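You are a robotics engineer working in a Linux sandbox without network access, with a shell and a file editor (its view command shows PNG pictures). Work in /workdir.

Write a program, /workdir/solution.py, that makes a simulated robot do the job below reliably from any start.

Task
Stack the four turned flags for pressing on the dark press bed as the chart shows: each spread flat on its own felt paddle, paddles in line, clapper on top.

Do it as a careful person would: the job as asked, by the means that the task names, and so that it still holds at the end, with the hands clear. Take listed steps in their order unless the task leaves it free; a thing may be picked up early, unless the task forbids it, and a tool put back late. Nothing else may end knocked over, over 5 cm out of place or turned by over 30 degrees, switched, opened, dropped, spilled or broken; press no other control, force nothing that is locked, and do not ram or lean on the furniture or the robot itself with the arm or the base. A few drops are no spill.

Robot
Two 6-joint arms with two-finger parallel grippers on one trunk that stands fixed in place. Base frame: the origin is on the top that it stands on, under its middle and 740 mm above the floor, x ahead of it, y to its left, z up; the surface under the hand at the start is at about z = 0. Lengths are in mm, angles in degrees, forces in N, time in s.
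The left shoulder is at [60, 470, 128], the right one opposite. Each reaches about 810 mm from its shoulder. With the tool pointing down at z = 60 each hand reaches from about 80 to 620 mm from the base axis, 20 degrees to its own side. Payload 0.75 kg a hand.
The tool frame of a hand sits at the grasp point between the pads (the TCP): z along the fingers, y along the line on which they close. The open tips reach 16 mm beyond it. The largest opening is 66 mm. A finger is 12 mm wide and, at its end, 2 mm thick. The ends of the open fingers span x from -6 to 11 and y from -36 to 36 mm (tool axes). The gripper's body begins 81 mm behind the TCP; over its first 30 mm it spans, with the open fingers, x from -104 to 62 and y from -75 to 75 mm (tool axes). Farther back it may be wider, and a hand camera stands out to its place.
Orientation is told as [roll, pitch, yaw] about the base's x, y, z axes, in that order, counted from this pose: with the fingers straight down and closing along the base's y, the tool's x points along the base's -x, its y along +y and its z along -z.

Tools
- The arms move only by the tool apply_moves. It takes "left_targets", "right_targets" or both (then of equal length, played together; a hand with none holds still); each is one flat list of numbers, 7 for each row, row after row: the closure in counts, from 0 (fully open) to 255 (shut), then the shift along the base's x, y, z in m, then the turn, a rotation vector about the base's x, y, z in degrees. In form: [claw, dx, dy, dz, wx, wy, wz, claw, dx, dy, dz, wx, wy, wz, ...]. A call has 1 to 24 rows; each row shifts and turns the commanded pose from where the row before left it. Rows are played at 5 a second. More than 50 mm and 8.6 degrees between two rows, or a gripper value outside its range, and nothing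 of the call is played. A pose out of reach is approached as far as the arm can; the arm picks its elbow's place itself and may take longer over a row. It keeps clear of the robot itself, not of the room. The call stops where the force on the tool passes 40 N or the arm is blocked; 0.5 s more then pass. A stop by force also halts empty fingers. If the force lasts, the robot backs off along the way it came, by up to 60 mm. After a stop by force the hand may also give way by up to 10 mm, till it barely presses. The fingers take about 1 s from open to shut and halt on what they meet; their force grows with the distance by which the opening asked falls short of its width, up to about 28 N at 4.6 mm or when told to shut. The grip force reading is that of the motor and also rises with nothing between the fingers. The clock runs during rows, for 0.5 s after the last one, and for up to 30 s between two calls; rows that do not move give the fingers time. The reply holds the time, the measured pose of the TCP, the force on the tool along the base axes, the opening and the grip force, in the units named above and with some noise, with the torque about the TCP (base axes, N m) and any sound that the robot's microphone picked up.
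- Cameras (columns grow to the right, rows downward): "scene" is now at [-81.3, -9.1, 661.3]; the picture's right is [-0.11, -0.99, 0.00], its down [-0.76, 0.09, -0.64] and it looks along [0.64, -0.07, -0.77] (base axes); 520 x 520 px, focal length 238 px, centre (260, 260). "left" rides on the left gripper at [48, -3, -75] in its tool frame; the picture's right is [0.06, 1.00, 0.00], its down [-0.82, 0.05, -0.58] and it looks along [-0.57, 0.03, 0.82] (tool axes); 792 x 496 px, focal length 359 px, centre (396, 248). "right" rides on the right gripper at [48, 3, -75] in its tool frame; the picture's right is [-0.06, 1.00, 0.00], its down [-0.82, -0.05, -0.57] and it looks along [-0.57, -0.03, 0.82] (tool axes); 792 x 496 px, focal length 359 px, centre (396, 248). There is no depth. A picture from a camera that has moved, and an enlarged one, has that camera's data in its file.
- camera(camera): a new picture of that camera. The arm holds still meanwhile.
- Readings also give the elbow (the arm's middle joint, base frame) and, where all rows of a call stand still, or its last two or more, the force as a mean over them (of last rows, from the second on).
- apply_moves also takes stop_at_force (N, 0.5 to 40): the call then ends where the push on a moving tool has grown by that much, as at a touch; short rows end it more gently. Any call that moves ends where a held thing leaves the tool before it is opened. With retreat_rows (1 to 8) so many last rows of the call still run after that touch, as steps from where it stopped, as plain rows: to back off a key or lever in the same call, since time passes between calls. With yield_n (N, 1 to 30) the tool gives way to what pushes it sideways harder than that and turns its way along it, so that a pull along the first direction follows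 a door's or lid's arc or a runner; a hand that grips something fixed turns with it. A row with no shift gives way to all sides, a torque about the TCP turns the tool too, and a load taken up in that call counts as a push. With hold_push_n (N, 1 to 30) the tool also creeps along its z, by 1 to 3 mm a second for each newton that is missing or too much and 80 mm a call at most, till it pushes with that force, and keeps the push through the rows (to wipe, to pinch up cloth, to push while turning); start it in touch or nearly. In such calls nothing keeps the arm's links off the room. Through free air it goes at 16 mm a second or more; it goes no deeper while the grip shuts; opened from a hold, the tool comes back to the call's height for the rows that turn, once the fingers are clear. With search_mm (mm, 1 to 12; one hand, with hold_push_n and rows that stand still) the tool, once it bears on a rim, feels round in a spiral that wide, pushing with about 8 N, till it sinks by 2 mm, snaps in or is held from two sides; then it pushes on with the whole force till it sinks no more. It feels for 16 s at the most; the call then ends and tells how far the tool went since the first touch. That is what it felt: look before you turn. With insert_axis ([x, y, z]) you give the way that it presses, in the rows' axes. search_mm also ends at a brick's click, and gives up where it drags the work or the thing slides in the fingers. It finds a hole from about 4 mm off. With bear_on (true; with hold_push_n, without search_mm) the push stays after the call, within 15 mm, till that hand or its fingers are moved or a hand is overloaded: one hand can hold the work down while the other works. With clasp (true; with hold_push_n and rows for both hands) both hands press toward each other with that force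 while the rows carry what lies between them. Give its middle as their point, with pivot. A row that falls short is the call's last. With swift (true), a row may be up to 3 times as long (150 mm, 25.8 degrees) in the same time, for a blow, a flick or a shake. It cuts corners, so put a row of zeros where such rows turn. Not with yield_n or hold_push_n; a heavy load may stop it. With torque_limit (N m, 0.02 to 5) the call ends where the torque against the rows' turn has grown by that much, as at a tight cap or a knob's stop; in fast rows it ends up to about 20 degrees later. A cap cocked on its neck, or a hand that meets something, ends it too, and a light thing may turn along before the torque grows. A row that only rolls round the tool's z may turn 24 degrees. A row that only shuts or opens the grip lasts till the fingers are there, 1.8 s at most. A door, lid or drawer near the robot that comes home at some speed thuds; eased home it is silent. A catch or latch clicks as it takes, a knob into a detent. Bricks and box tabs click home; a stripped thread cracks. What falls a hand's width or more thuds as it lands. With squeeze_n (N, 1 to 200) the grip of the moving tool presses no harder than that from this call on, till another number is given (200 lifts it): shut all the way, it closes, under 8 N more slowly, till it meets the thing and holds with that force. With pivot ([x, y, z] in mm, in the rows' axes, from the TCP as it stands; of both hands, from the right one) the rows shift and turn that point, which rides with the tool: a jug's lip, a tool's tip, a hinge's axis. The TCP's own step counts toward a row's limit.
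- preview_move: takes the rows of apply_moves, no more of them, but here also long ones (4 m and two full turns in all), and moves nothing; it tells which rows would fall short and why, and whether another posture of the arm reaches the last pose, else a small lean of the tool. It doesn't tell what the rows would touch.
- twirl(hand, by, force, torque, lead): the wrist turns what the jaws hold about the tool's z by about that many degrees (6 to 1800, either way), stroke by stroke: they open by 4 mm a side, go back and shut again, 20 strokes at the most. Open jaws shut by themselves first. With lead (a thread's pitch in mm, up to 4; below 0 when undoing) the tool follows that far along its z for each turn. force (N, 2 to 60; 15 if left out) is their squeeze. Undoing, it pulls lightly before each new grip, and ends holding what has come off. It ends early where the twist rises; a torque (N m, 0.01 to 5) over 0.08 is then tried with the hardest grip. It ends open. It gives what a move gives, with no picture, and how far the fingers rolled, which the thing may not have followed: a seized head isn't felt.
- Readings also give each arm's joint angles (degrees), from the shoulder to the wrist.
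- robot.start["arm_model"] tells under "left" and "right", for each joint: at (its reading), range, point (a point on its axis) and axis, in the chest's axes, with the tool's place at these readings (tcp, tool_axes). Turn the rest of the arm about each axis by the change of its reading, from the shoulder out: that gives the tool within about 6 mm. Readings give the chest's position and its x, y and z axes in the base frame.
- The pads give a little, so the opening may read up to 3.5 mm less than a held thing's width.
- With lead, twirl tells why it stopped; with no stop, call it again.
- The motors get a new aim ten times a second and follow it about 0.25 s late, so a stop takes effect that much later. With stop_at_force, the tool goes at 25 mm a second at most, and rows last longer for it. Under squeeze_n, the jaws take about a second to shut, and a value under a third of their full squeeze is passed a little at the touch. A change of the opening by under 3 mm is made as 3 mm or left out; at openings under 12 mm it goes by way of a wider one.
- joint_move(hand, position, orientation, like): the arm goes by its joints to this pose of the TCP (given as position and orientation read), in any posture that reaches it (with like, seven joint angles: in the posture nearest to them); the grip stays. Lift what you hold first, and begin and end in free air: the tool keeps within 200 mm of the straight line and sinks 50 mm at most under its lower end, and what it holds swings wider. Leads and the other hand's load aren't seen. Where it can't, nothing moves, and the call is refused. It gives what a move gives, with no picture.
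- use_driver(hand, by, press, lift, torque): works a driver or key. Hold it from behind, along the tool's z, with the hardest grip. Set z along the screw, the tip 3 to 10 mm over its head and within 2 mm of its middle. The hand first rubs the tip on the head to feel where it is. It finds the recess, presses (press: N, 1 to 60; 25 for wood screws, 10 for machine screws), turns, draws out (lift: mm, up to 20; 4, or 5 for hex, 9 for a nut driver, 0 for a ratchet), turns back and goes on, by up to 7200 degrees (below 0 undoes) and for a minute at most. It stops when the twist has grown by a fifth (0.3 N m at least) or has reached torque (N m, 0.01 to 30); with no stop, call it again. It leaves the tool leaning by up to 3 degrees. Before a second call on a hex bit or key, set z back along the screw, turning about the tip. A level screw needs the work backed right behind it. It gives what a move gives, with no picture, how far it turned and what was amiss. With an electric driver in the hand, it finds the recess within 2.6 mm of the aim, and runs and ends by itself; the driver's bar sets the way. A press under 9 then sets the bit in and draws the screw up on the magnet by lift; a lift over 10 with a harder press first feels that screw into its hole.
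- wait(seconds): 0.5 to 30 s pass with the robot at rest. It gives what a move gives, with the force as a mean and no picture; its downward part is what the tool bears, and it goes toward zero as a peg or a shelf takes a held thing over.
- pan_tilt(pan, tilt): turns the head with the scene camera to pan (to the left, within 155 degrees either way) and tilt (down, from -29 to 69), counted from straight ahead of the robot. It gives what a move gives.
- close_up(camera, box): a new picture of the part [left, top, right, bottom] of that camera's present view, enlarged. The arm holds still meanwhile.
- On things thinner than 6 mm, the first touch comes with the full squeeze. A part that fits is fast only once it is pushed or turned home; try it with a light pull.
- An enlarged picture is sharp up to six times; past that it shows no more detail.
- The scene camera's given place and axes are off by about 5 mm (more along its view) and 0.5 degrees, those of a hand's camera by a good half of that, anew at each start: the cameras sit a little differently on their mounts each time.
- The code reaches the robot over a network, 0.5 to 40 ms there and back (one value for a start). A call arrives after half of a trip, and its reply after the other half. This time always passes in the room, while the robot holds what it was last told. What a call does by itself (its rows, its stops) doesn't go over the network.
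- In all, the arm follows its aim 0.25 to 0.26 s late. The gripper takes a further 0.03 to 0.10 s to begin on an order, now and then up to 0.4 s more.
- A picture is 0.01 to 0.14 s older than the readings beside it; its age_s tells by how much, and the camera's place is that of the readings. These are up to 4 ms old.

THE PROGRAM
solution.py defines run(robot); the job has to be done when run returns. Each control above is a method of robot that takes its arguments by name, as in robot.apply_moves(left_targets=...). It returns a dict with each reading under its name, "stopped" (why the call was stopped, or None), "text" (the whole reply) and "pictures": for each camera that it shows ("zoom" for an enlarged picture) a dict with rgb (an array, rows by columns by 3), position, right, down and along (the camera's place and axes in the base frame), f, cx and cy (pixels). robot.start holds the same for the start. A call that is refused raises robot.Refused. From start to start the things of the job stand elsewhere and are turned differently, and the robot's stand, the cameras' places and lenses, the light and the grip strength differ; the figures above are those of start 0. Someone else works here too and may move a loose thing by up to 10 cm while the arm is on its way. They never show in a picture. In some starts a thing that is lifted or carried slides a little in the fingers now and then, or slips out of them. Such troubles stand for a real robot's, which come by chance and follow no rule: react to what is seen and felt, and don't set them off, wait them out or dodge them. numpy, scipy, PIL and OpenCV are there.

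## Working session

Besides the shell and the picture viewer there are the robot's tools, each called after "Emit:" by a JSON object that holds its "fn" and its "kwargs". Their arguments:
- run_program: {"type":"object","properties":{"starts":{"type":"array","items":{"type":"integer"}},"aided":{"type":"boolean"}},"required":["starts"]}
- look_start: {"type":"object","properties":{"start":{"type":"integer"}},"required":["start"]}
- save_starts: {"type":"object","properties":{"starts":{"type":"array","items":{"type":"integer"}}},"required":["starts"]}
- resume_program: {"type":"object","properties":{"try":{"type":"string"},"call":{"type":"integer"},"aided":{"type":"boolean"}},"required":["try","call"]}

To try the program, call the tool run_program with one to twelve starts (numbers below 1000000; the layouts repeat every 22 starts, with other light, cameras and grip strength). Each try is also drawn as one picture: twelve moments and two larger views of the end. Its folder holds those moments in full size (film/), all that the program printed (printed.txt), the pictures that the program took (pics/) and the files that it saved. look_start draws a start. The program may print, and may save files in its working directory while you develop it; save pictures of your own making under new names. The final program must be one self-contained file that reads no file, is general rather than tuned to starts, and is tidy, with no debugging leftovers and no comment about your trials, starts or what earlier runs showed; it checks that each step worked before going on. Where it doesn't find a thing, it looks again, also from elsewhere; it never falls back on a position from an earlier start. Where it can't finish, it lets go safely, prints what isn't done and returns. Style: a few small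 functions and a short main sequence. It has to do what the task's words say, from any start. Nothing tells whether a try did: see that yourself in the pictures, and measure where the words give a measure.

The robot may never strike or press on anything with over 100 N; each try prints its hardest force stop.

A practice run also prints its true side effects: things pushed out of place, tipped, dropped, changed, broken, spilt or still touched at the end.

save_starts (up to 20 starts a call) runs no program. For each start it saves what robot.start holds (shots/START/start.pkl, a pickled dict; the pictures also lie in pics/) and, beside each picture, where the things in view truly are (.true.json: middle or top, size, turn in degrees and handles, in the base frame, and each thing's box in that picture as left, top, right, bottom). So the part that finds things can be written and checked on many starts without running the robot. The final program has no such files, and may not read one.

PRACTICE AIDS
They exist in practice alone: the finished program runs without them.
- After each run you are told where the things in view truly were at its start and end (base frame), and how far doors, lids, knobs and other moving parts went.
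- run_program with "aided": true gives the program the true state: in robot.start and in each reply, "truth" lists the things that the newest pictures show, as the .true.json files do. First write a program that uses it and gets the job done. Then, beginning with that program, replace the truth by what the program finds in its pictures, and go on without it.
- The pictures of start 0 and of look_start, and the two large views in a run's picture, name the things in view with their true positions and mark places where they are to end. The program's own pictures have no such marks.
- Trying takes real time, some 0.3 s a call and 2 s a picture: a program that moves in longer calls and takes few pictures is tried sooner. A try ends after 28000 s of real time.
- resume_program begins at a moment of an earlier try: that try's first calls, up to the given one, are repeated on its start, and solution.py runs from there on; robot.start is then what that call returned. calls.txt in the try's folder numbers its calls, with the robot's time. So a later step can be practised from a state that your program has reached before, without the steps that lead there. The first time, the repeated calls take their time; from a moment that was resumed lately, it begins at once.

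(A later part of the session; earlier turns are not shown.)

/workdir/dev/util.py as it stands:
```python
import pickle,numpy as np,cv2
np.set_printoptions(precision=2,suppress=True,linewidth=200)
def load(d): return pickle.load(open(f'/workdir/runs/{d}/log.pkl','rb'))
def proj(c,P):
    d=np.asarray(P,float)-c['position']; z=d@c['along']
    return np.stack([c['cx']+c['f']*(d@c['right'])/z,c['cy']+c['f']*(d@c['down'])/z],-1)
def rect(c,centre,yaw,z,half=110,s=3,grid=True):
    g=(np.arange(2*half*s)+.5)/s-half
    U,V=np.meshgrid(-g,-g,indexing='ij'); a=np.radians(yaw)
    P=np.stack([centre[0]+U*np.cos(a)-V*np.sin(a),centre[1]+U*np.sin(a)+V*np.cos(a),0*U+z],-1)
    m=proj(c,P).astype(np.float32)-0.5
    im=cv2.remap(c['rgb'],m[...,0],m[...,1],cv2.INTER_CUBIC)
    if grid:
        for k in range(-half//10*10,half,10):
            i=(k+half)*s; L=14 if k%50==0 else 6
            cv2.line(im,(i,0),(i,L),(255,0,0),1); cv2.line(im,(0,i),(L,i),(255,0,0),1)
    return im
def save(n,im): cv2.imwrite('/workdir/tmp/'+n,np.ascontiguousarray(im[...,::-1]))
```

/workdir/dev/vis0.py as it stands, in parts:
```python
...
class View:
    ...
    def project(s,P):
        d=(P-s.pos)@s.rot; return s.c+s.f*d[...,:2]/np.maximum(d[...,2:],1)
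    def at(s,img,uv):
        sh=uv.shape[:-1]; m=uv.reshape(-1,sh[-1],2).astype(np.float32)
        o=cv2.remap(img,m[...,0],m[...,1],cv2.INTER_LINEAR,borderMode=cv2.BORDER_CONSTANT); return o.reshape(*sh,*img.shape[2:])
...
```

View /workdir/tmp/a.png

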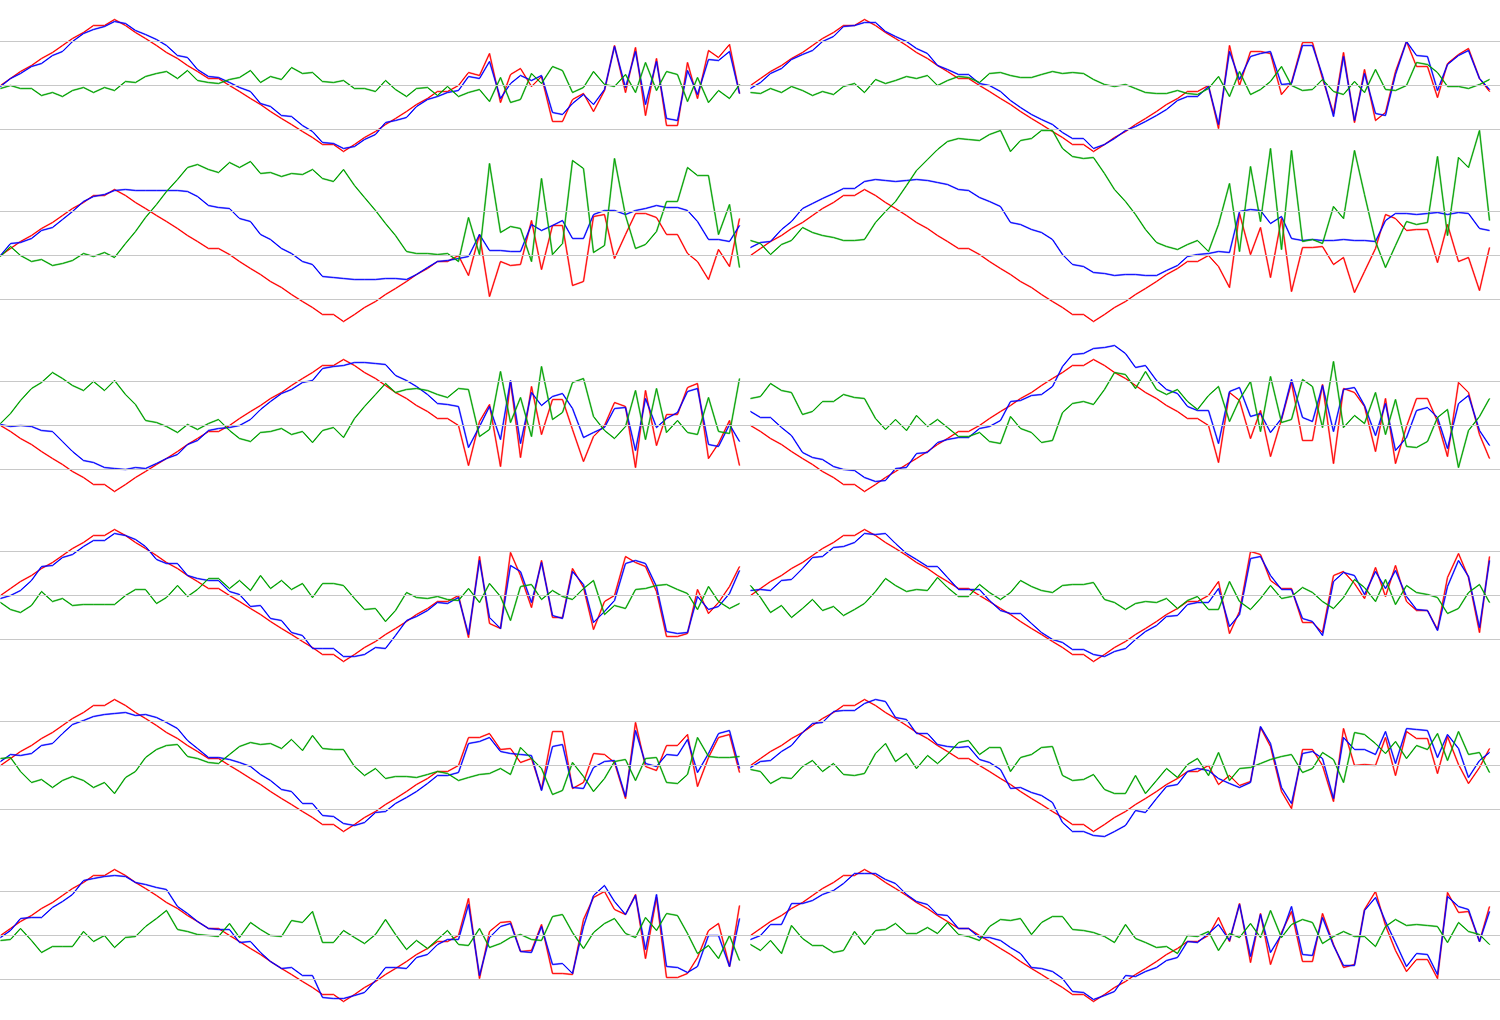

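Emit:
{"fn": "save_starts", "kwargs": {"starts": [22,23,24,25,26,27,28,29,30,31,32,33,34,35,36,37,38,39,40,41]}}

```text
shots/22: start.pkl, pics/000_scene.true.json, pics/000_right.true.json, pics/000_left.true.json
shots/23: start.pkl, pics/000_scene.true.json, pics/000_right.true.json, pics/000_left.true.json
shots/24: start.pkl, pics/000_scene.true.json, pics/000_right.true.json, pics/000_left.true.json
shots/25: start.pkl, pics/000_scene.true.json, pics/000_right.true.json, pics/000_left.true.json
shots/26: start.pkl, pics/000_scene.true.json, pics/000_right.true.json, pics/000_left.true.json
shots/27: start.pkl, pics/000_scene.true.json, pics/000_right.true.json, pics/000_left.true.json
shots/28: start.pkl, pics/000_scene.true.json, pics/000_right.true.json, pics/000_left.true.json
shots/29: start.pkl, pics/000_scene.true.json, pics/000_right.true.json, pics/000_left.true.json
shots/30: start.pkl, pics/000_scene.true.json, pics/000_right.true.json, pics/000_left.true.json
shots/31: start.pkl, pics/000_scene.true.json, pics/000_right.true.json, pics/000_left.true.json
shots/32: start.pkl, pics/000_scene.true.json, pics/000_right.true.json, pics/000_left.true.json
shots/33: start.pkl, pics/000_scene.true.json, pics/000_right.true.json, pics/000_left.true.json
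shots/34: start.pkl, pics/000_scene.true.json, pics/000_right.true.json, pics/000_left.true.json
shots/35: start.pkl, pics/000_scene.true.json, pics/000_right.true.json, pics/000_left.true.json
shots/36: start.pkl, pics/000_scene.true.json, pics/000_right.true.json, pics/000_left.true.json
shots/37: start.pkl, pics/000_scene.true.json, pics/000_right.true.json, pics/000_left.true.json
shots/38: start.pkl, pics/000_scene.true.json, pics/000_right.true.json, pics/000_left.true.json
shots/39: start.pkl, pics/000_scene.true.json, pics/000_right.true.json, pics/000_left.true.json
shots/40: start.pkl, pics/000_scene.true.json, pics/000_right.true.json, pics/000_left.true.json
shots/41: start.pkl, pics/000_scene.true.json, pics/000_right.true.json, pics/000_left.true.json
```

```bash
cd /workdir; cat > tmp/s1.py <<'E'
import sys,json; sys.path.insert(0,'dev')
from util import *
from vis0 import *
def truth(i):
    seen={}
    for c in ['scene','left','right']:
        for t in json.load(open(f'shots/{i}/pics/000_{c}.true.json'))['things']: seen[(t['name'],tuple(t['centre']))]=t
    return list(seen.values())
if __name__=='__main__':
  S={}; tops=[]
  for i in list(range(20))+list(range(22,42)):
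    s=pickle.load(open(f'shots/{i}/start.pkl','rb')); v=View(s['pictures']['scene']); T=truth(i)
    l=np.log(v.rgb.astype(np.float32)+12); F=np.dstack([l[...,0]-l[...,2],l[...,0]-l[...,1],l.mean(2)])
    def samp(c,r,z):
        g=np.linspace(-r,r,7); P=np.array([[c[0]+a,c[1]+b,z] for a in g for b in g]); return np.median(v.at(F,v.project(P)[None])[0],0)
    ref=np.median([samp((x,y),20,0) for x in (60,110) for y in (-250,-150,150,250)],0)
    S.setdefault('ref',[]).append(ref)
    for t in T:
        c=t['centre']; n=t['name']
        if 'paddle' in n: S.setdefault('felt',[]).append(samp(c,25,22)-ref)
        if 'bed' in n: S.setdefault(n,[]).append(samp(c,50,36)-ref)
        if 'clapper' in n: S.setdefault(n,[]).append(samp(c,30,45)-ref)
        if 'flag' in n and (i%22 in (3,8,9,10,11,12,14,17,19) or 'deer' in n or 'forest' in n): S.setdefault(n,[]).append(samp(c,12,0)-ref)
    S.setdefault('board',[]).append(samp((430,330),20,12)-ref if s['left_position'][1]>400 else np.full(3,np.nan))
    S.setdefault('table right',[]).append(samp((480,-470),20,0)-ref); S.setdefault('shirt',[]).append(samp((300,-700),20,0)-ref)
    if i in (0,5,16,19,23,26,35,40):
        X,Y=np.meshgrid(np.arange(700,0,-2.5),np.arange(700,-700,-2.5),indexing='ij'); im=v.at(v.rgb,v.project(np.dstack([X,Y,0*X]))).copy()
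        for k in range(0,560,40): cv2.line(im,(k,0),(k,8),(255,0,0)); cv2.line(im,(0,k),(8,k),(255,0,0))
        tops.append(im)
  for k,a in S.items(): a=np.array(a); print('%-20s'%k,np.nanmedian(a,0),np.nanpercentile(a,3,0),np.nanpercentile(a,97,0))
  save('a.png',np.vstack([np.hstack(tops[i:i+2]) for i in range(0,8,2)]))
E
python3 tmp/s1.py
```

```text
ref                  [0.37 0.14 5.31] [0.26 0.06 5.16] [0.48 0.19 5.4 ]
felt                 [-0.42 -0.15 -0.25] [-0.48 -0.18 -0.4 ] [-0.26 -0.08 -0.18]
turned deer flag     [-0.05 -0.07 -0.45] [-0.11 -0.15 -0.97] [ 0.21  0.   -0.34]
turned forest flag   [-0.23 -0.13 -1.1 ] [-0.28 -0.19 -1.25] [-0.12 -0.07 -0.23]
wooden clapper       [ 0.21  0.12 -0.3 ] [ 0.12  0.09 -0.55] [ 0.28  0.16 -0.18]
dark press bed       [ 0.01  0.11 -0.38] [-0.03  0.09 -0.44] [ 0.07  0.16 -0.33]
board                [-0.62 -0.27 -0.01] [-0.64 -0.28 -0.07] [-0.45 -0.18  0.02]
table right          [ 0.03  0.02 -0.09] [ 0.02  0.01 -0.17] [ 0.1   0.04 -0.04]
shirt                [-0.47 -0.45 -0.64] [-0.49 -0.47 -4.49] [-0.35 -0.17 -0.56]
turned holly flag    [ 0.7   0.92 -0.81] [ 0.67  0.84 -0.88] [ 0.74  0.95 -0.76]
turned star flag     [-0.29 -0.13  0.21] [-0.35 -0.19 -0.11] [-0.21 -0.06  0.25]
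```

View /workdir/tmp/a.png

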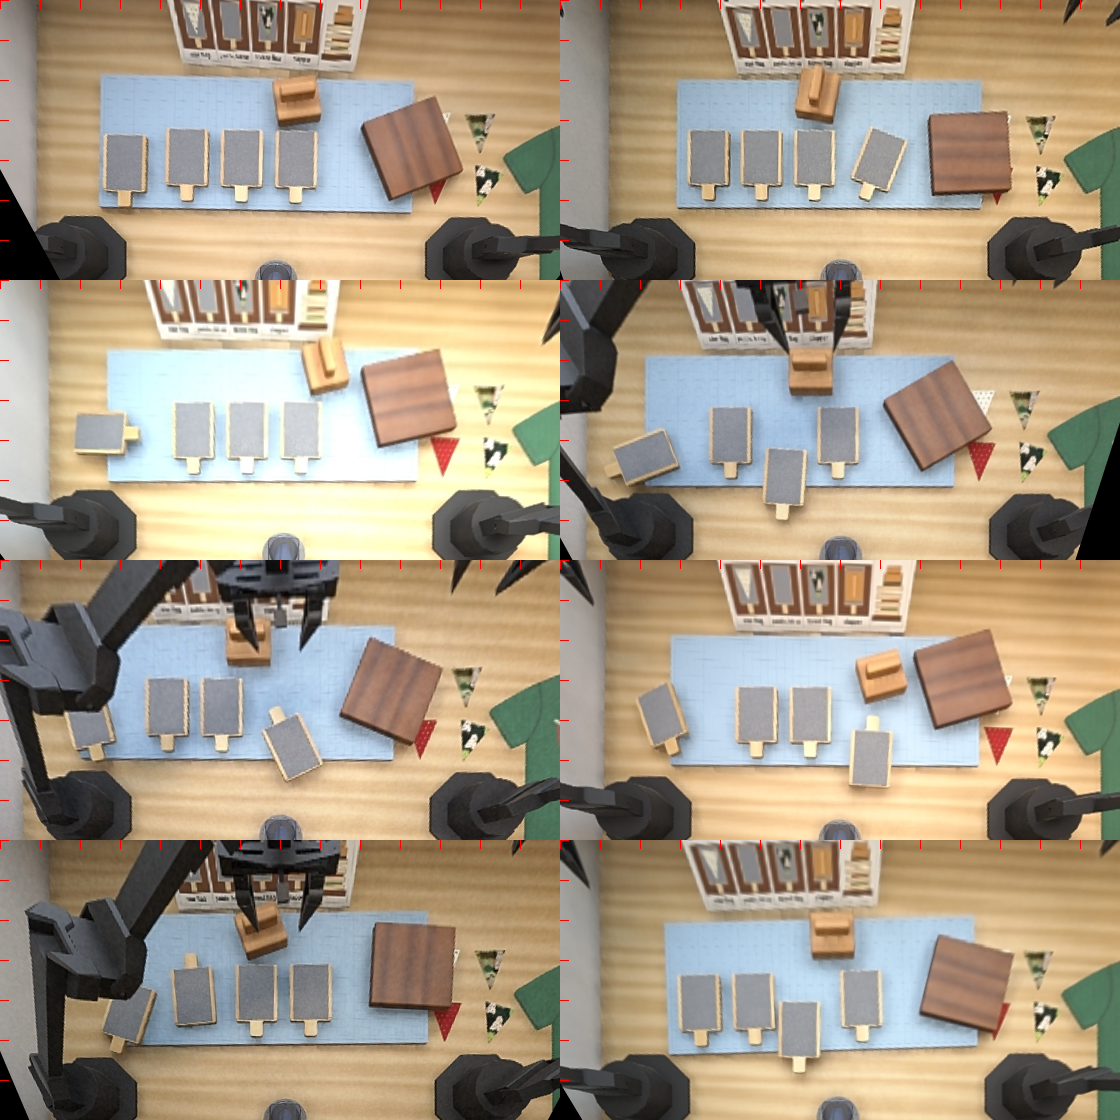

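```bash
cd /workdir; ls; ls dev tmp runs | head -100; cat dev/base.py; cat dev/kin.py
```

```text
dev
pics
runs
shots
solution.py
start0
tmp
dev:
base.py
e1.py
e2.py
e3.py
e4.py
kin.py
util.py
vis0.py

runs:
002_start1
003_start0
004_start9
005_start9
006_start9
007_start17
007_start8
007_start9
008_start8
008_start9

tmp:
a.png
c1.py
c2.py
chart.png
err.pkl
f1.py
fit007_start17.png
fit007_start8.png
fit007_start9.png
g1.py
k1.py
m0.png
m1.png
m2.png
m3.png
mm.py
mont.py
s1.py
t1.py
z.png
import numpy as np, cv2, pickle
from scipy.spatial.transform import Rotation as Rot
R0=np.diag([-1.,1,-1])
def rpy(r,p,y): return Rot.from_euler('xyz',[r,p,y],degrees=True).as_matrix()@R0
def Rz(a): return Rot.from_euler('z',a,degrees=True).as_matrix()
def tool(yaw,lean=0): return Rz(yaw)@Rot.from_euler('y',-lean,degrees=True).as_matrix()@R0
np.set_printoptions(precision=1,suppress=True,linewidth=200)
class Arm:
    def __init__(s,robot,side):
        s.r=robot; s.side=side; s.last=robot.start; s.claw=0 if s.last[side+'_finger_gap']>60 else 255
        s.cp=s.p.copy(); s.cR=s.R.copy()
    @property
    def p(s): return np.array(s.last[s.side+'_position'],float)
    @property
    def R(s): return rpy(*s.last[s.side+'_orientation'])
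    @property
    def F(s): return np.array(s.last[s.side+'_contact_force'],float)
    @property
    def gap(s): return s.last[s.side+'_finger_gap']
    def play(s,rows,**k):
        s.last=s.r.apply_moves(**{s.side+'_targets':[float(x) for r in rows for x in r]},**k); return s.last
    def go(s,p,R=None,step=40,ang=8,rest=0,**k):
        R=s.cR if R is None else R
        d=np.array(p,float)-s.cp; w=Rot.from_matrix(R@s.cR.T).as_rotvec(degrees=True)
        n=int(max(1,np.ceil(np.linalg.norm(d)/step),np.ceil(np.linalg.norm(w)/ang)))
        rows=[[s.claw,*(d/n/1000),*(w/n)]]*n+[[s.claw,0,0,0,0,0,0]]*rest
        for i in range(0,len(rows),24):
            s.play(rows[i:i+24],**k)
            if s.last['stopped']:
                print('STOP',s.last['stopped']); s.cp=s.p.copy(); s.cR=s.R.copy(); return False
        s.cp=np.array(p,float); s.cR=R; return True
    def by(s,d,**k): return s.go(s.cp+np.array(d,float),**k)
    def settle(s,p,R,n=2):
        s.go(p,R,rest=1)
        for i in range(n):
            e=np.array(p)-s.p; w=Rot.from_matrix(R@s.R.T)
            s.go(s.cp+e,w.as_matrix()@s.cR,rest=1)
    def grip(s,c,n=1,**k):
        s.claw=c; return s.play([[c,0,0,0,0,0,0]]*n,**k)
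    def say(s,t=''):
        l=s.last; h=s.side
        print(t,'t',l['time_s'],'p',s.p,'cmd',s.cp,'o',l[h+'_orientation'],'F',s.F,'gap',s.gap,l[h+'_finger_force'],l.get(h+'_mean force',''),l.get('sound',''))
def things(r,name): return [t for t in r['truth'] if name in t['name']]
def proj(c,P):
    d=np.asarray(P,float)-c['position']; z=d@c['along']
    return np.stack([c['cx']+c['f']*(d@c['right'])/z,c['cy']+c['f']*(d@c['down'])/z],-1)
def zoom_at(robot,cam,P,half=45):
    u,v=proj(cam,P); return robot.close_up(camera='scene',box=[int(u-half),int(v-half),int(u+half),int(v+half)])
class Log:
    def __init__(s,robot): s.r=robot; s.start=robot.start; s.Refused=robot.Refused; s.log=[('start',{},robot.start)]
    def __getattr__(s,n):
        def f(**k):
            r=getattr(s.r,n)(**k); s.log.append((n,k,r)); return r
        return f
    def save(s): pickle.dump(s.log,open('log.pkl','wb'))
import numpy as np
from scipy.spatial.transform import Rotation as Rot
R0=np.diag([-1.,1,-1])
def rpy(r,p,y): return Rot.from_euler('xyz',[r,p,y],degrees=True).as_matrix()@R0
J=[0,1,3,4,5,6]
class Kin:
    def __init__(s,start,side):
        m=start['arm_model'][side]; s.at=np.array(m['at'])[J]; s.pt=np.array(m['point'])[J]+start['chest position']; s.ax=np.array(m['axis'])[J]
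        s.ax/=np.linalg.norm(s.ax,axis=1)[:,None]
        s.tcp=np.array(m['tcp'])+start['chest position']; s.R=Rot.from_matrix(np.array(m['tool_axes']).T).as_matrix(); s.range=np.array(m['range'])[J]
    def fk(s,q,jac=False):
        R=np.eye(3); t=np.zeros(3); A=[];P=[]
        for a,p,d in zip(s.ax,s.pt,np.radians(q-s.at)):
            A.append(R@a); P.append(R@p+t)
            r=Rot.from_rotvec(a*d).as_matrix(); t=t+R@(p-r@p); R=R@r
        p=R@s.tcp+t
        if jac: 
            A=np.array(A); return p,R@s.R,np.vstack([np.cross(A,p-np.array(P)).T,A.T])
        return p,R@s.R
    def ik(s,p,R,q):
        q=np.array(q,float)
        for i in range(20):
            p0,R1,Jm=s.fk(q,True); e=np.r_[p-p0,Rot.from_matrix(R@R1.T).as_rotvec()]
            dq=np.degrees(np.linalg.solve(Jm,e)); q+=np.clip(dq,-20,20)
            if abs(dq).max()<1e-3: break
        return q
```

```bash
cd /workdir; cat dev/vis0.py; cat dev/util.py; cat tmp/mm.py; cat tmp/s1.py
```

```text
import numpy as np, cv2
from scipy.spatial.transform import Rotation as Rot
from scipy.ndimage import map_coordinates
from kin import rpy
def Rz(a): return Rot.from_euler('z',a,degrees=True).as_matrix()
def rv(v): return Rot.from_rotvec(v,degrees=True).as_matrix()
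class View:
    def __init__(s,pic):
        s.rgb=pic['rgb']; s.pos=np.array(pic['position']); s.rot=Rot.from_matrix(np.array([pic['right'],pic['down'],pic['along']]).T).as_matrix()
        s.f=pic['f']; s.c=np.array([pic['cx'],pic['cy']])-0.5
        l=np.log(cv2.GaussianBlur(s.rgb.astype(np.float32),(0,0),1.0)+12)
        s.feat=np.dstack([l[...,0]-l[...,2],l[...,0]-l[...,1],l.mean(2)])
        dark=(cv2.blur(s.rgb,(5,5)).max(2)<85).astype(np.uint8)
        n,lab=cv2.connectedComponents(dark); 
        fing=np.isin(lab,[i for i in set(lab[-1]) if i>0]) if s.rgb.shape[1]>600 else np.zeros_like(dark,bool)
        s.free=cv2.dilate(fing.astype(np.uint8),np.ones((11,11)))==0
        s.free[:3]=s.free[-3:]=False; s.free[:,:3]=s.free[:,-3:]=False
    def project(s,P):
        d=(P-s.pos)@s.rot; return s.c+s.f*d[...,:2]/np.maximum(d[...,2:],1)
    def at(s,img,uv):
        sh=uv.shape[:-1]; m=uv.reshape(-1,sh[-1],2).astype(np.float32)
        o=cv2.remap(img,m[...,0],m[...,1],cv2.INTER_LINEAR,borderMode=cv2.BORDER_CONSTANT); return o.reshape(*sh,*img.shape[2:])
def seg(a,b,zs,w,step=3):
    a=np.array(a,float); b=np.array(b,float); L=np.linalg.norm(b-a); t=(b-a)/L; n=max(2,int(L/step))
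    P=a+np.linspace(0,L,n)[:,None]*t
    return np.c_[P,np.tile([t[1],-t[0],*zs,*w],(n,1))]
def box(x0,x1,y0,y1,zs,w,m=5,sides='fblr',step=3):
    S={'f':((x1,y0+m),(x1,y1-m)),'l':((x1-m,y1),(x0+m,y1)),'b':((x0,y1-m),(x0,y0+m)),'r':((x0+m,y0),(x1-m,y0))}
    return np.vstack([seg(*S[k],zs,w,step) for k in sides])
# rows: x,y,nx,ny,z if camera outside,z if camera inside,weights (inside minus outside)
PADDLE=np.vstack([box(-66,66,-42.5,42.5,(13,10.7),(-1,0,-.3),sides='lr'),box(-66,66,-42.5,42.5,(10.7,10.7),(-1,0,-.3),sides='fb'),
   box(-67.5,67.5,-50,50,(0,13),(1,0,.3),m=8,sides='lr'),box(-103.5,-67.5,-15,15,(0,10),(1,0,.3),m=6,sides='lrb',step=2)])
BED=box(-94.5,94.5,-94.5,94.5,(1.5,22.5),(0,2,-.2),m=8)
BOARD=box(-160,160,-380,380,(12,12),(-1,0,0),step=6)
def tri(w): return np.vstack([seg(a,b,(1,1),w)[2:-2] for a,b in [((33.3,-38),(33.3,38)),((33.3,38),(-66.7,0)),((-66.7,0),(33.3,-38))]])
FLAG={'star':tri((-1,0,.5)),'holly':tri((0,1,-.3)),'deer':tri((-.5,-1.5,-.7)),'forest':tri((-.5,-1.5,-.7))}
def place(model,p,R,eye):
    P=np.c_[model[:,:2],np.zeros(len(model))]@R.T+p; N=np.c_[model[:,2:4],np.zeros(len(model))]@R.T
    z=np.where(((eye-P)*N).sum(1)>0,model[:,4],model[:,5])
    return P+z[:,None]*R[:,2],N,model[:,6:9]
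def search(v,P,N,W,reach):
    uv=v.project(P); t=v.project(P+np.cross([0,0,1],N))-uv; n=t[:,::-1]*[1,-1]; n/=np.linalg.norm(n,axis=1)[:,None]+1e-9
    n*=np.sign(((v.project(P+N)-uv)*n).sum(1))[:,None]
    k=np.arange(-reach-2,reach+3); line=uv[:,None]+k[:,None]*n[:,None]
    f=(v.at(v.feat,line)*W[:,None]).sum(2); ok=v.at(v.free.astype(np.float32),line)>.99
    g=np.where(ok[:,:-4]&ok[:,4:],f[:,:-4]+f[:,1:-3]-f[:,3:-1]-f[:,4:],0)/2
    i=np.clip(g.argmax(1),1,g.shape[1]-2); r=np.arange(len(g)); a,b,c=g[r,i-1],g[r,i],g[r,i+1]
    off=i-reach+np.clip(.5*(a-c)/np.minimum(a-2*b+c,-1e-6),-.5,.5)
    good=(b>.06)&(b>=a)&(b>=c)&(a!=0)&(c!=0)
    return uv+off[:,None]*n,n,good,ok[:,reach+2]
def fit(v,P,N,W,tcp,x0=np.zeros(6),reaches=(24,16,10,6,4,3,3)):
    pos,rot=v.pos.copy(),v.rot.copy(); x=x0.copy()
    def setp(x):
        R=rv(x[3:]); v.pos=tcp+x[:3]+R@(pos-tcp); v.rot=R@rot
    pr=np.array([.1,.1,.1,.2,.2,.2])
    for reach in reaches:
        setp(x); q,n,good,vis=search(v,P,N,W,reach)
        def res(x): setp(x); return ((v.project(P[good])-q[good])*n[good]).sum(1)
        for it in range(4):
            r=res(x); Jm=np.stack([(res(x+d)-r)/.01 for d in np.eye(6)*.01],1)
            w=1/(1+(r/(reach/4))**2); H=Jm.T@(Jm*w[:,None])*.2+np.diag(pr**2)
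            x=x-np.linalg.solve(H,Jm.T@(w*r)*.2+pr**2*x)
    r=res(x); v.H=H-np.diag(pr**2); return x,(abs(r)<1.5).sum(),vis.sum(),np.sqrt(np.diag(np.linalg.inv(H)))
def truth_models(T,eye):
    out=[]
    for t in T:
        c=np.array(t['centre'],float)
        if 'paddle' in t['name']: R=Rz(t['yaw']+90); out.append(place(PADDLE,np.r_[c[:2],12]+R[:,0]*18,R,eye))
        elif 'bed' in t['name']: out.append(place(BED,np.r_[c[:2],12],Rz(t['yaw']),eye))
        elif 'board' in t['name']: out.append(place(BOARD,np.r_[c[:2],0],Rz(t['yaw']+90),eye))
        elif 'flag' in t['name']:
            C=np.array(t['own_corners'][:3]); m=C.mean(0); d=m-C[2]; out.append(place(FLAG[t['name'].split()[1]],np.r_[m[:2],0],Rz(np.degrees(np.arctan2(d[1],d[0]))),eye))
    return [np.vstack(a) for a in zip(*out)]
import pickle,numpy as np,cv2
np.set_printoptions(precision=2,suppress=True,linewidth=200)
def load(d): return pickle.load(open(f'/workdir/runs/{d}/log.pkl','rb'))
def proj(c,P):
    d=np.asarray(P,float)-c['position']; z=d@c['along']
    return np.stack([c['cx']+c['f']*(d@c['right'])/z,c['cy']+c['f']*(d@c['down'])/z],-1)
def rect(c,centre,yaw,z,half=110,s=3,grid=True):
    g=(np.arange(2*half*s)+.5)/s-half
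    U,V=np.meshgrid(-g,-g,indexing='ij'); a=np.radians(yaw)
    P=np.stack([centre[0]+U*np.cos(a)-V*np.sin(a),centre[1]+U*np.sin(a)+V*np.cos(a),0*U+z],-1)
    m=proj(c,P).astype(np.float32)-0.5
    im=cv2.remap(c['rgb'],m[...,0],m[...,1],cv2.INTER_CUBIC)
    if grid:
        for k in range(-half//10*10,half,10):
            i=(k+half)*s; L=14 if k%50==0 else 6
            cv2.line(im,(i,0),(i,L),(255,0,0),1); cv2.line(im,(0,i),(L,i),(255,0,0),1)
    return im
def save(n,im): cv2.imwrite('/workdir/tmp/'+n,np.ascontiguousarray(im[...,::-1]))
import sys,cv2,numpy as np,glob
# usage: mm.py out cols height files...
out,cols,h=sys.argv[1],int(sys.argv[2]),int(sys.argv[3])
ims=[]
for f in sys.argv[4:]:
    a=cv2.imread(f); s=h/a.shape[0]; a=cv2.resize(a,None,fx=s,fy=s,interpolation=cv2.INTER_AREA)[:h]
    cv2.putText(a,f.split('/')[-1][:-4],(3,14),0,0.5,(0,255,255),1); ims.append(a)
rows=[np.hstack(ims[i:i+cols]) for i in range(0,len(ims),cols)]
W=max(r.shape[1] for r in rows)
cv2.imwrite(out,np.vstack([np.pad(r,((0,0),(0,W-r.shape[1]),(0,0))) for r in rows]))
import sys,json; sys.path.insert(0,'dev')
from util import *
from vis0 import *
def truth(i):
    seen={}
    for c in ['scene','left','right']:
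        for t in json.load(open(f'shots/{i}/pics/000_{c}.true.json'))['things']: seen[(t['name'],tuple(t['centre']))]=t
    return list(seen.values())
if __name__=='__main__':
  S={}; tops=[]
  for i in list(range(20))+list(range(22,42)):
    s=pickle.load(open(f'shots/{i}/start.pkl','rb')); v=View(s['pictures']['scene']); T=truth(i)
    l=np.log(v.rgb.astype(np.float32)+12); F=np.dstack([l[...,0]-l[...,2],l[...,0]-l[...,1],l.mean(2)])
    def samp(c,r,z):
        g=np.linspace(-r,r,7); P=np.array([[c[0]+a,c[1]+b,z] for a in g for b in g]); return np.median(v.at(F,v.project(P)[None])[0],0)
    ref=np.median([samp((x,y),20,0) for x in (60,110) for y in (-250,-150,150,250)],0)
    S.setdefault('ref',[]).append(ref)
    for t in T:
        c=t['centre']; n=t['name']
        if 'paddle' in n: S.setdefault('felt',[]).append(samp(c,25,22)-ref)
        if 'bed' in n: S.setdefault(n,[]).append(samp(c,50,36)-ref)
        if 'clapper' in n: S.setdefault(n,[]).append(samp(c,30,45)-ref)
        if 'flag' in n and (i%22 in (3,8,9,10,11,12,14,17,19) or 'deer' in n or 'forest' in n): S.setdefault(n,[]).append(samp(c,12,0)-ref)
    S.setdefault('board',[]).append(samp((430,330),20,12)-ref if s['left_position'][1]>400 else np.full(3,np.nan))
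    S.setdefault('table right',[]).append(samp((480,-470),20,0)-ref); S.setdefault('shirt',[]).append(samp((300,-700),20,0)-ref)
    if i in (0,5,16,19,23,26,35,40):
        X,Y=np.meshgrid(np.arange(700,0,-2.5),np.arange(700,-700,-2.5),indexing='ij'); im=v.at(v.rgb,v.project(np.dstack([X,Y,0*X]))).copy()
        for k in range(0,560,40): cv2.line(im,(k,0),(k,8),(255,0,0)); cv2.line(im,(0,k),(8,k),(255,0,0))
        tops.append(im)
  for k,a in S.items(): a=np.array(a); print('%-20s'%k,np.nanmedian(a,0),np.nanpercentile(a,3,0),np.nanpercentile(a,97,0))
  save('a.png',np.vstack([np.hstack(tops[i:i+2]) for i in range(0,8,2)]))
```

View /workdir/start0/pics/000_scene.png

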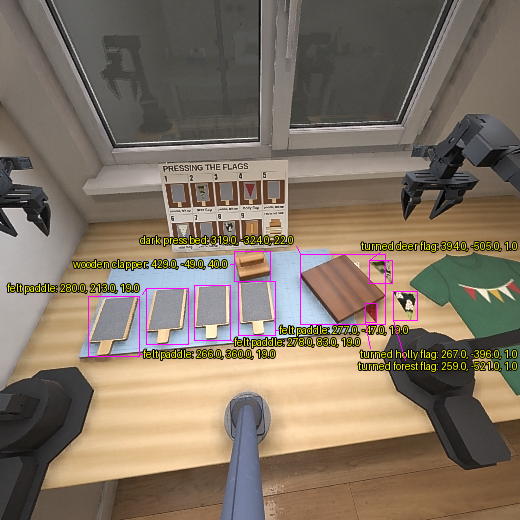

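View /workdir/tmp/chart.png

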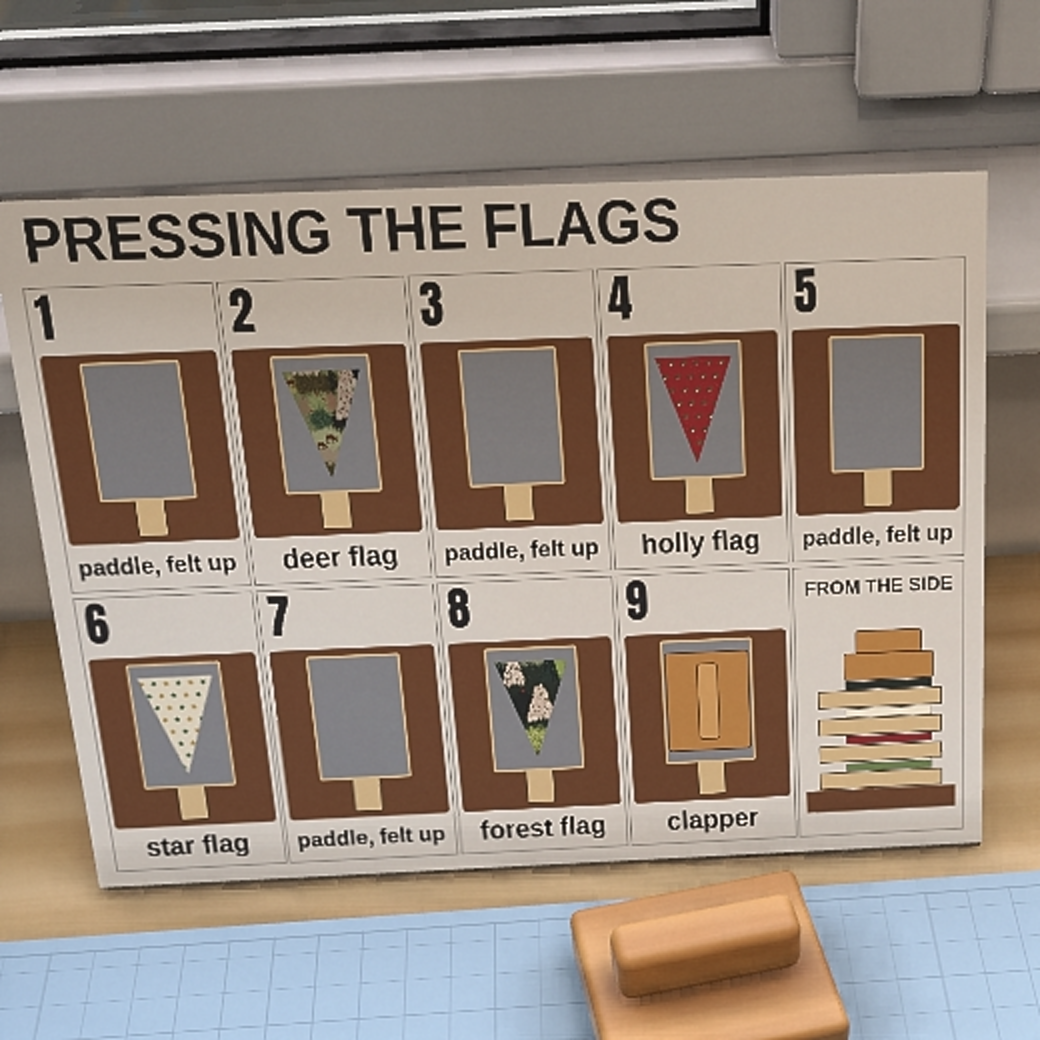

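```bash
cd /workdir; cat > tmp/lay.py <<'E'
import sys; sys.path.insert(0,'tmp'); sys.path.insert(0,'dev')
from s1 import *
for i in range(20):
    T=truth(i); s=''
    for t in sorted(T,key=lambda t:(t['name'],t['centre'][1])):
        n=t['name']
        if any(k in n for k in ('paddle','bed','clapper')):
            s+=' %s(%d,%d,%d|%.0f)'%(n.split()[-1][:3],t['centre'][0],t['centre'][1],t.get('yaw',0),t.get('tilt',0))
    print(i,s)
print([t for t in truth(0)])
E
python3 tmp/lay.py; cat dev/e3.py | head -70
```

```text
0  bed(319,-324,22|3) pad(277,-47,-91|0) pad(278,83,-91|0) pad(280,213,-91|0) pad(266,360,-91|0) cla(429,-49,-172|0)
1  bed(344,-260,159|2) pad(231,-19,116|0) pad(291,142,-90|0) pad(291,272,-90|0) pad(265,456,-76|0) cla(456,77,0|0)
2  bed(326,-260,49|0) pad(210,-53,84|0) pad(281,72,-91|0) pad(258,206,-77|0) pad(218,374,-81|0) cla(445,3,-1|0)
3  bed(315,-247,14|0) pad(286,-41,-91|0) pad(287,89,-91|0) pad(228,219,83|0) pad(247,400,5|0) cla(451,117,83|0)
4  bed(393,-294,107|0) pad(221,-75,87|0) pad(291,72,-90|0) pad(291,202,-90|0) pad(291,427,-69|8) cla(398,-98,16|0)
5  bed(311,-313,-87|1) pad(283,-87,-111|0) pad(286,65,-90|0) pad(287,195,-90|0) pad(287,325,-90|0) cla(451,56,-101|0)
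6  bed(321,-282,159|0) pad(276,-53,-90|0) pad(277,77,-90|0) pad(251,212,-99|0) pad(283,382,-10|0) cla(441,12,0|0)
7  bed(378,-262,-162|0) pad(232,-32,89|0) pad(277,102,-89|0) pad(206,231,95|0) pad(266,418,96|0) cla(440,118,22|0)
8  bed(325,-221,-11|0) pad(283,-28,-91|0) pad(285,102,-91|0) pad(285,256,100|0) pad(217,442,166|0) cla(449,34,-1|0)
9  bed(321,-222,11|0) pad(288,-34,-90|0) pad(287,96,-90|0) pad(286,226,-90|0) pad(277,405,-150|0) cla(452,32,0|0)
10  bed(357,-235,-106|0) pad(284,-30,-90|0) pad(285,100,-90|0) pad(286,230,-90|0) pad(308,439,73|0) cla(442,153,171|0)
11  bed(319,-247,-101|0) pad(282,-35,-90|0) pad(281,95,-90|0) pad(280,225,-90|0) pad(266,403,99|0) cla(444,132,-2|0)
12  bed(312,-238,-89|0) pad(278,-59,-89|0) pad(275,71,-89|0) pad(273,201,-89|0) pad(245,357,-55|0) cla(433,92,85|0)
13  bed(364,-302,177|1) pad(290,-62,-90|0) pad(291,68,-90|0) pad(321,221,94|0) pad(251,384,-108|0) cla(452,55,-161|0)
14  bed(312,-229,20|0) pad(290,-45,-90|0) pad(169,95,-93|6) pad(290,215,-90|0) pad(276,395,-113|0) cla(426,77,-104|0)
15  bed(311,-268,-69|0) pad(236,-48,-87|0) pad(271,86,-92|0) pad(276,216,-92|0) pad(293,376,39|0) cla(434,15,-2|0)
16  bed(372,-296,104|1) pad(283,-41,-90|0) pad(283,89,-90|0) pad(282,219,-90|0) pad(294,429,-5|8) cla(446,-97,104|0)
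17  bed(334,-222,-166|0) pad(255,9,-94|0) pad(264,139,-94|0) pad(272,268,-94|0) pad(282,449,153|0) cla(424,62,-4|0)
18  bed(322,-312,-103|2) pad(273,-59,-88|0) pad(198,92,-91|0) pad(266,201,-88|0) pad(262,331,-88|0) cla(436,11,2|0)
19  bed(339,-229,-150|0) pad(279,7,-90|0) pad(179,137,-94|0) pad(279,267,-90|0) pad(237,490,-159|0) cla(444,72,0|0)
[{'name': 'felt paddle', 'centre': [277.0, -47.0, 19.0], 'size': [100.0, 171.0, 13.0], 'yaw': -91.0, 'tilt': 0, 'foot_top_z': [12.0, 25.0]}, {'name': 'felt paddle', 'centre': [278.0, 83.0, 19.0], 'size': [100.0, 171.0, 13.0], 'yaw': -91.0, 'tilt': 0, 'foot_top_z': [12.0, 25.0]}, {'name': 'felt paddle', 'centre': [280.0, 213.0, 19.0], 'size': [100.0, 171.0, 13.0], 'yaw': -91.0, 'tilt': 0, 'foot_top_z': [12.0, 25.0]}, {'name': 'felt paddle', 'centre': [266.0, 360.0, 19.0], 'size': [100.0, 171.0, 13.0], 'yaw': -91.0, 'tilt': 0, 'foot_top_z': [12.0, 25.0]}, {'name': 'turned deer flag', 'centre': [394.0, -505.0, 1.0], 'corners': [[320.0, -505.0, 1.0], [320.0, -505.0, 1.0], [420.0, -543.0, 1.0], [420.0, -467.0, 1.0]], 'top_z': 2.0, 'own_corners': [[420.0, -543.0, 1.0], [420.0, -467.0, 1.0], [320.0, -505.0, 1.0], [320.0, -505.0, 1.0]], 'lies_open': 1.0, 'box': [331, 50, 406, 164]}, {'name': 'turned holly flag', 'centre': [267.0, -396.0, 1.0], 'corners': [[194.0, -393.0, 0.0], [194.0, -393.0, 0.0], [291.0, -435.0, 1.0], [295.0, -360.0, 1.0]], 'top_z': 3.0, 'own_corners': [[291.0, -435.0, 1.0], [295.0, -360.0, 1.0], [194.0, -393.0, 0.0], [194.0, -393.0, 0.0]], 'lies_open': 1.0}, {'name': 'turned star flag', 'centre': [395.0, -394.0, 1.0], 'corners': [[322.0, -394.0, 0.0], [322.0, -394.0, 0.0], [422.0, -432.0, 1.0], [421.0, -356.0, 1.0]], 'top_z': 3.0, 'own_corners': [[422.0, -432.0, 1.0], [421.0, -356.0, 1.0], [322.0, -394.0, 0.0], [322.0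, -394.0, 0.0]], 'lies_open': 1.0, 'box': [441, 81, 490, 153]}, {'name': 'turned forest flag', 'centre': [259.0, -521.0, 1.0], 'corners': [[189.0, -499.0, 0.0], [272.0, -564.0, 1.0], [296.0, -493.0, 1.0], [189.0, -499.0, 0.0]], 'top_z': 3.0, 'own_corners': [[272.0, -564.0, 1.0], [296.0, -493.0, 1.0], [189.0, -499.0, 0.0], [189.0, -499.0, 0.0]], 'lies_open': 1.0, 'box': [318, 0, 359, 10]}, {'name': 'wooden clapper', 'centre': [429.0, -49.0, 40.0], 'size': [94.0, 104.0, 56.0], 'yaw': -172.0, 'tilt': 0, 'foot_top_z': [12.0, 68.0], 'box': [786, 157, 792, 178]}, {'name': 'dark press bed', 'centre': [319.0, -324.0, 22.0], 'size': [190.0, 190.0, 24.0], 'yaw': 22.0, 'tilt': 3, 'foot_top_z': [4.0, 40.0], 'box': [430, 0, 733, 176]}]
def run(robot):
    robot=Log(robot)
    A=Arm(robot,'right'); L=Arm(robot,'left'); cam=robot.start['pictures']['scene']
    L.go([350,470,280],tool(0))
    A.go([300,-520,300],tool(0))
    for t in things(robot.start,'paddle')+things(robot.start,'clapper')+things(robot.start,'bed'):
        zoom_at(robot,cam,t['centre'],44)
    zoom_at(robot,cam,[330,-460,0],44)
    for p,yaw,lean in [([300,-480,220],0,0),([420,-440,160],0,0),([400,-440,160],90,0),([330,-440,160],170,0),([330,-440,160],-70,0),
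              ([300,-250,220],0,0),([250,-200,140],0,0),([330,-220,220],90,0),([330,-220,220],180,0),([330,-220,200],-30,0),
              ([230,-40,160],0,0),([230,-40,100],0,0),([260,0,160],90,0),([300,0,160],180,0),([440,20,180],0,0),([440,20,180],90,0),([160,-40,70],0,35)]:
        R=tool(yaw,lean)
        if abs(yaw-getattr(A,'yaw',0))>150: A.go(p,tool((yaw+A.yaw)/2))
        A.yaw=yaw
        A.go(p,R,rest=1); A.say(str(yaw)); robot.camera(camera='right')
    A.go([300,-250,250],tool(0))
    for p,yaw in [([260,380,180],0),([260,380,180],80),([260,380,180],-90),([260,200,160],0),([300,60,160],-90),([230,0,160],0)]:
        if abs(yaw-getattr(L,'yaw',0))>150: L.go(p,tool((yaw+L.yaw)/2))
        L.yaw=yaw
        L.go(p,tool(yaw),rest=1); L.say(str(yaw)); robot.camera(camera='left')
    robot.save()
```

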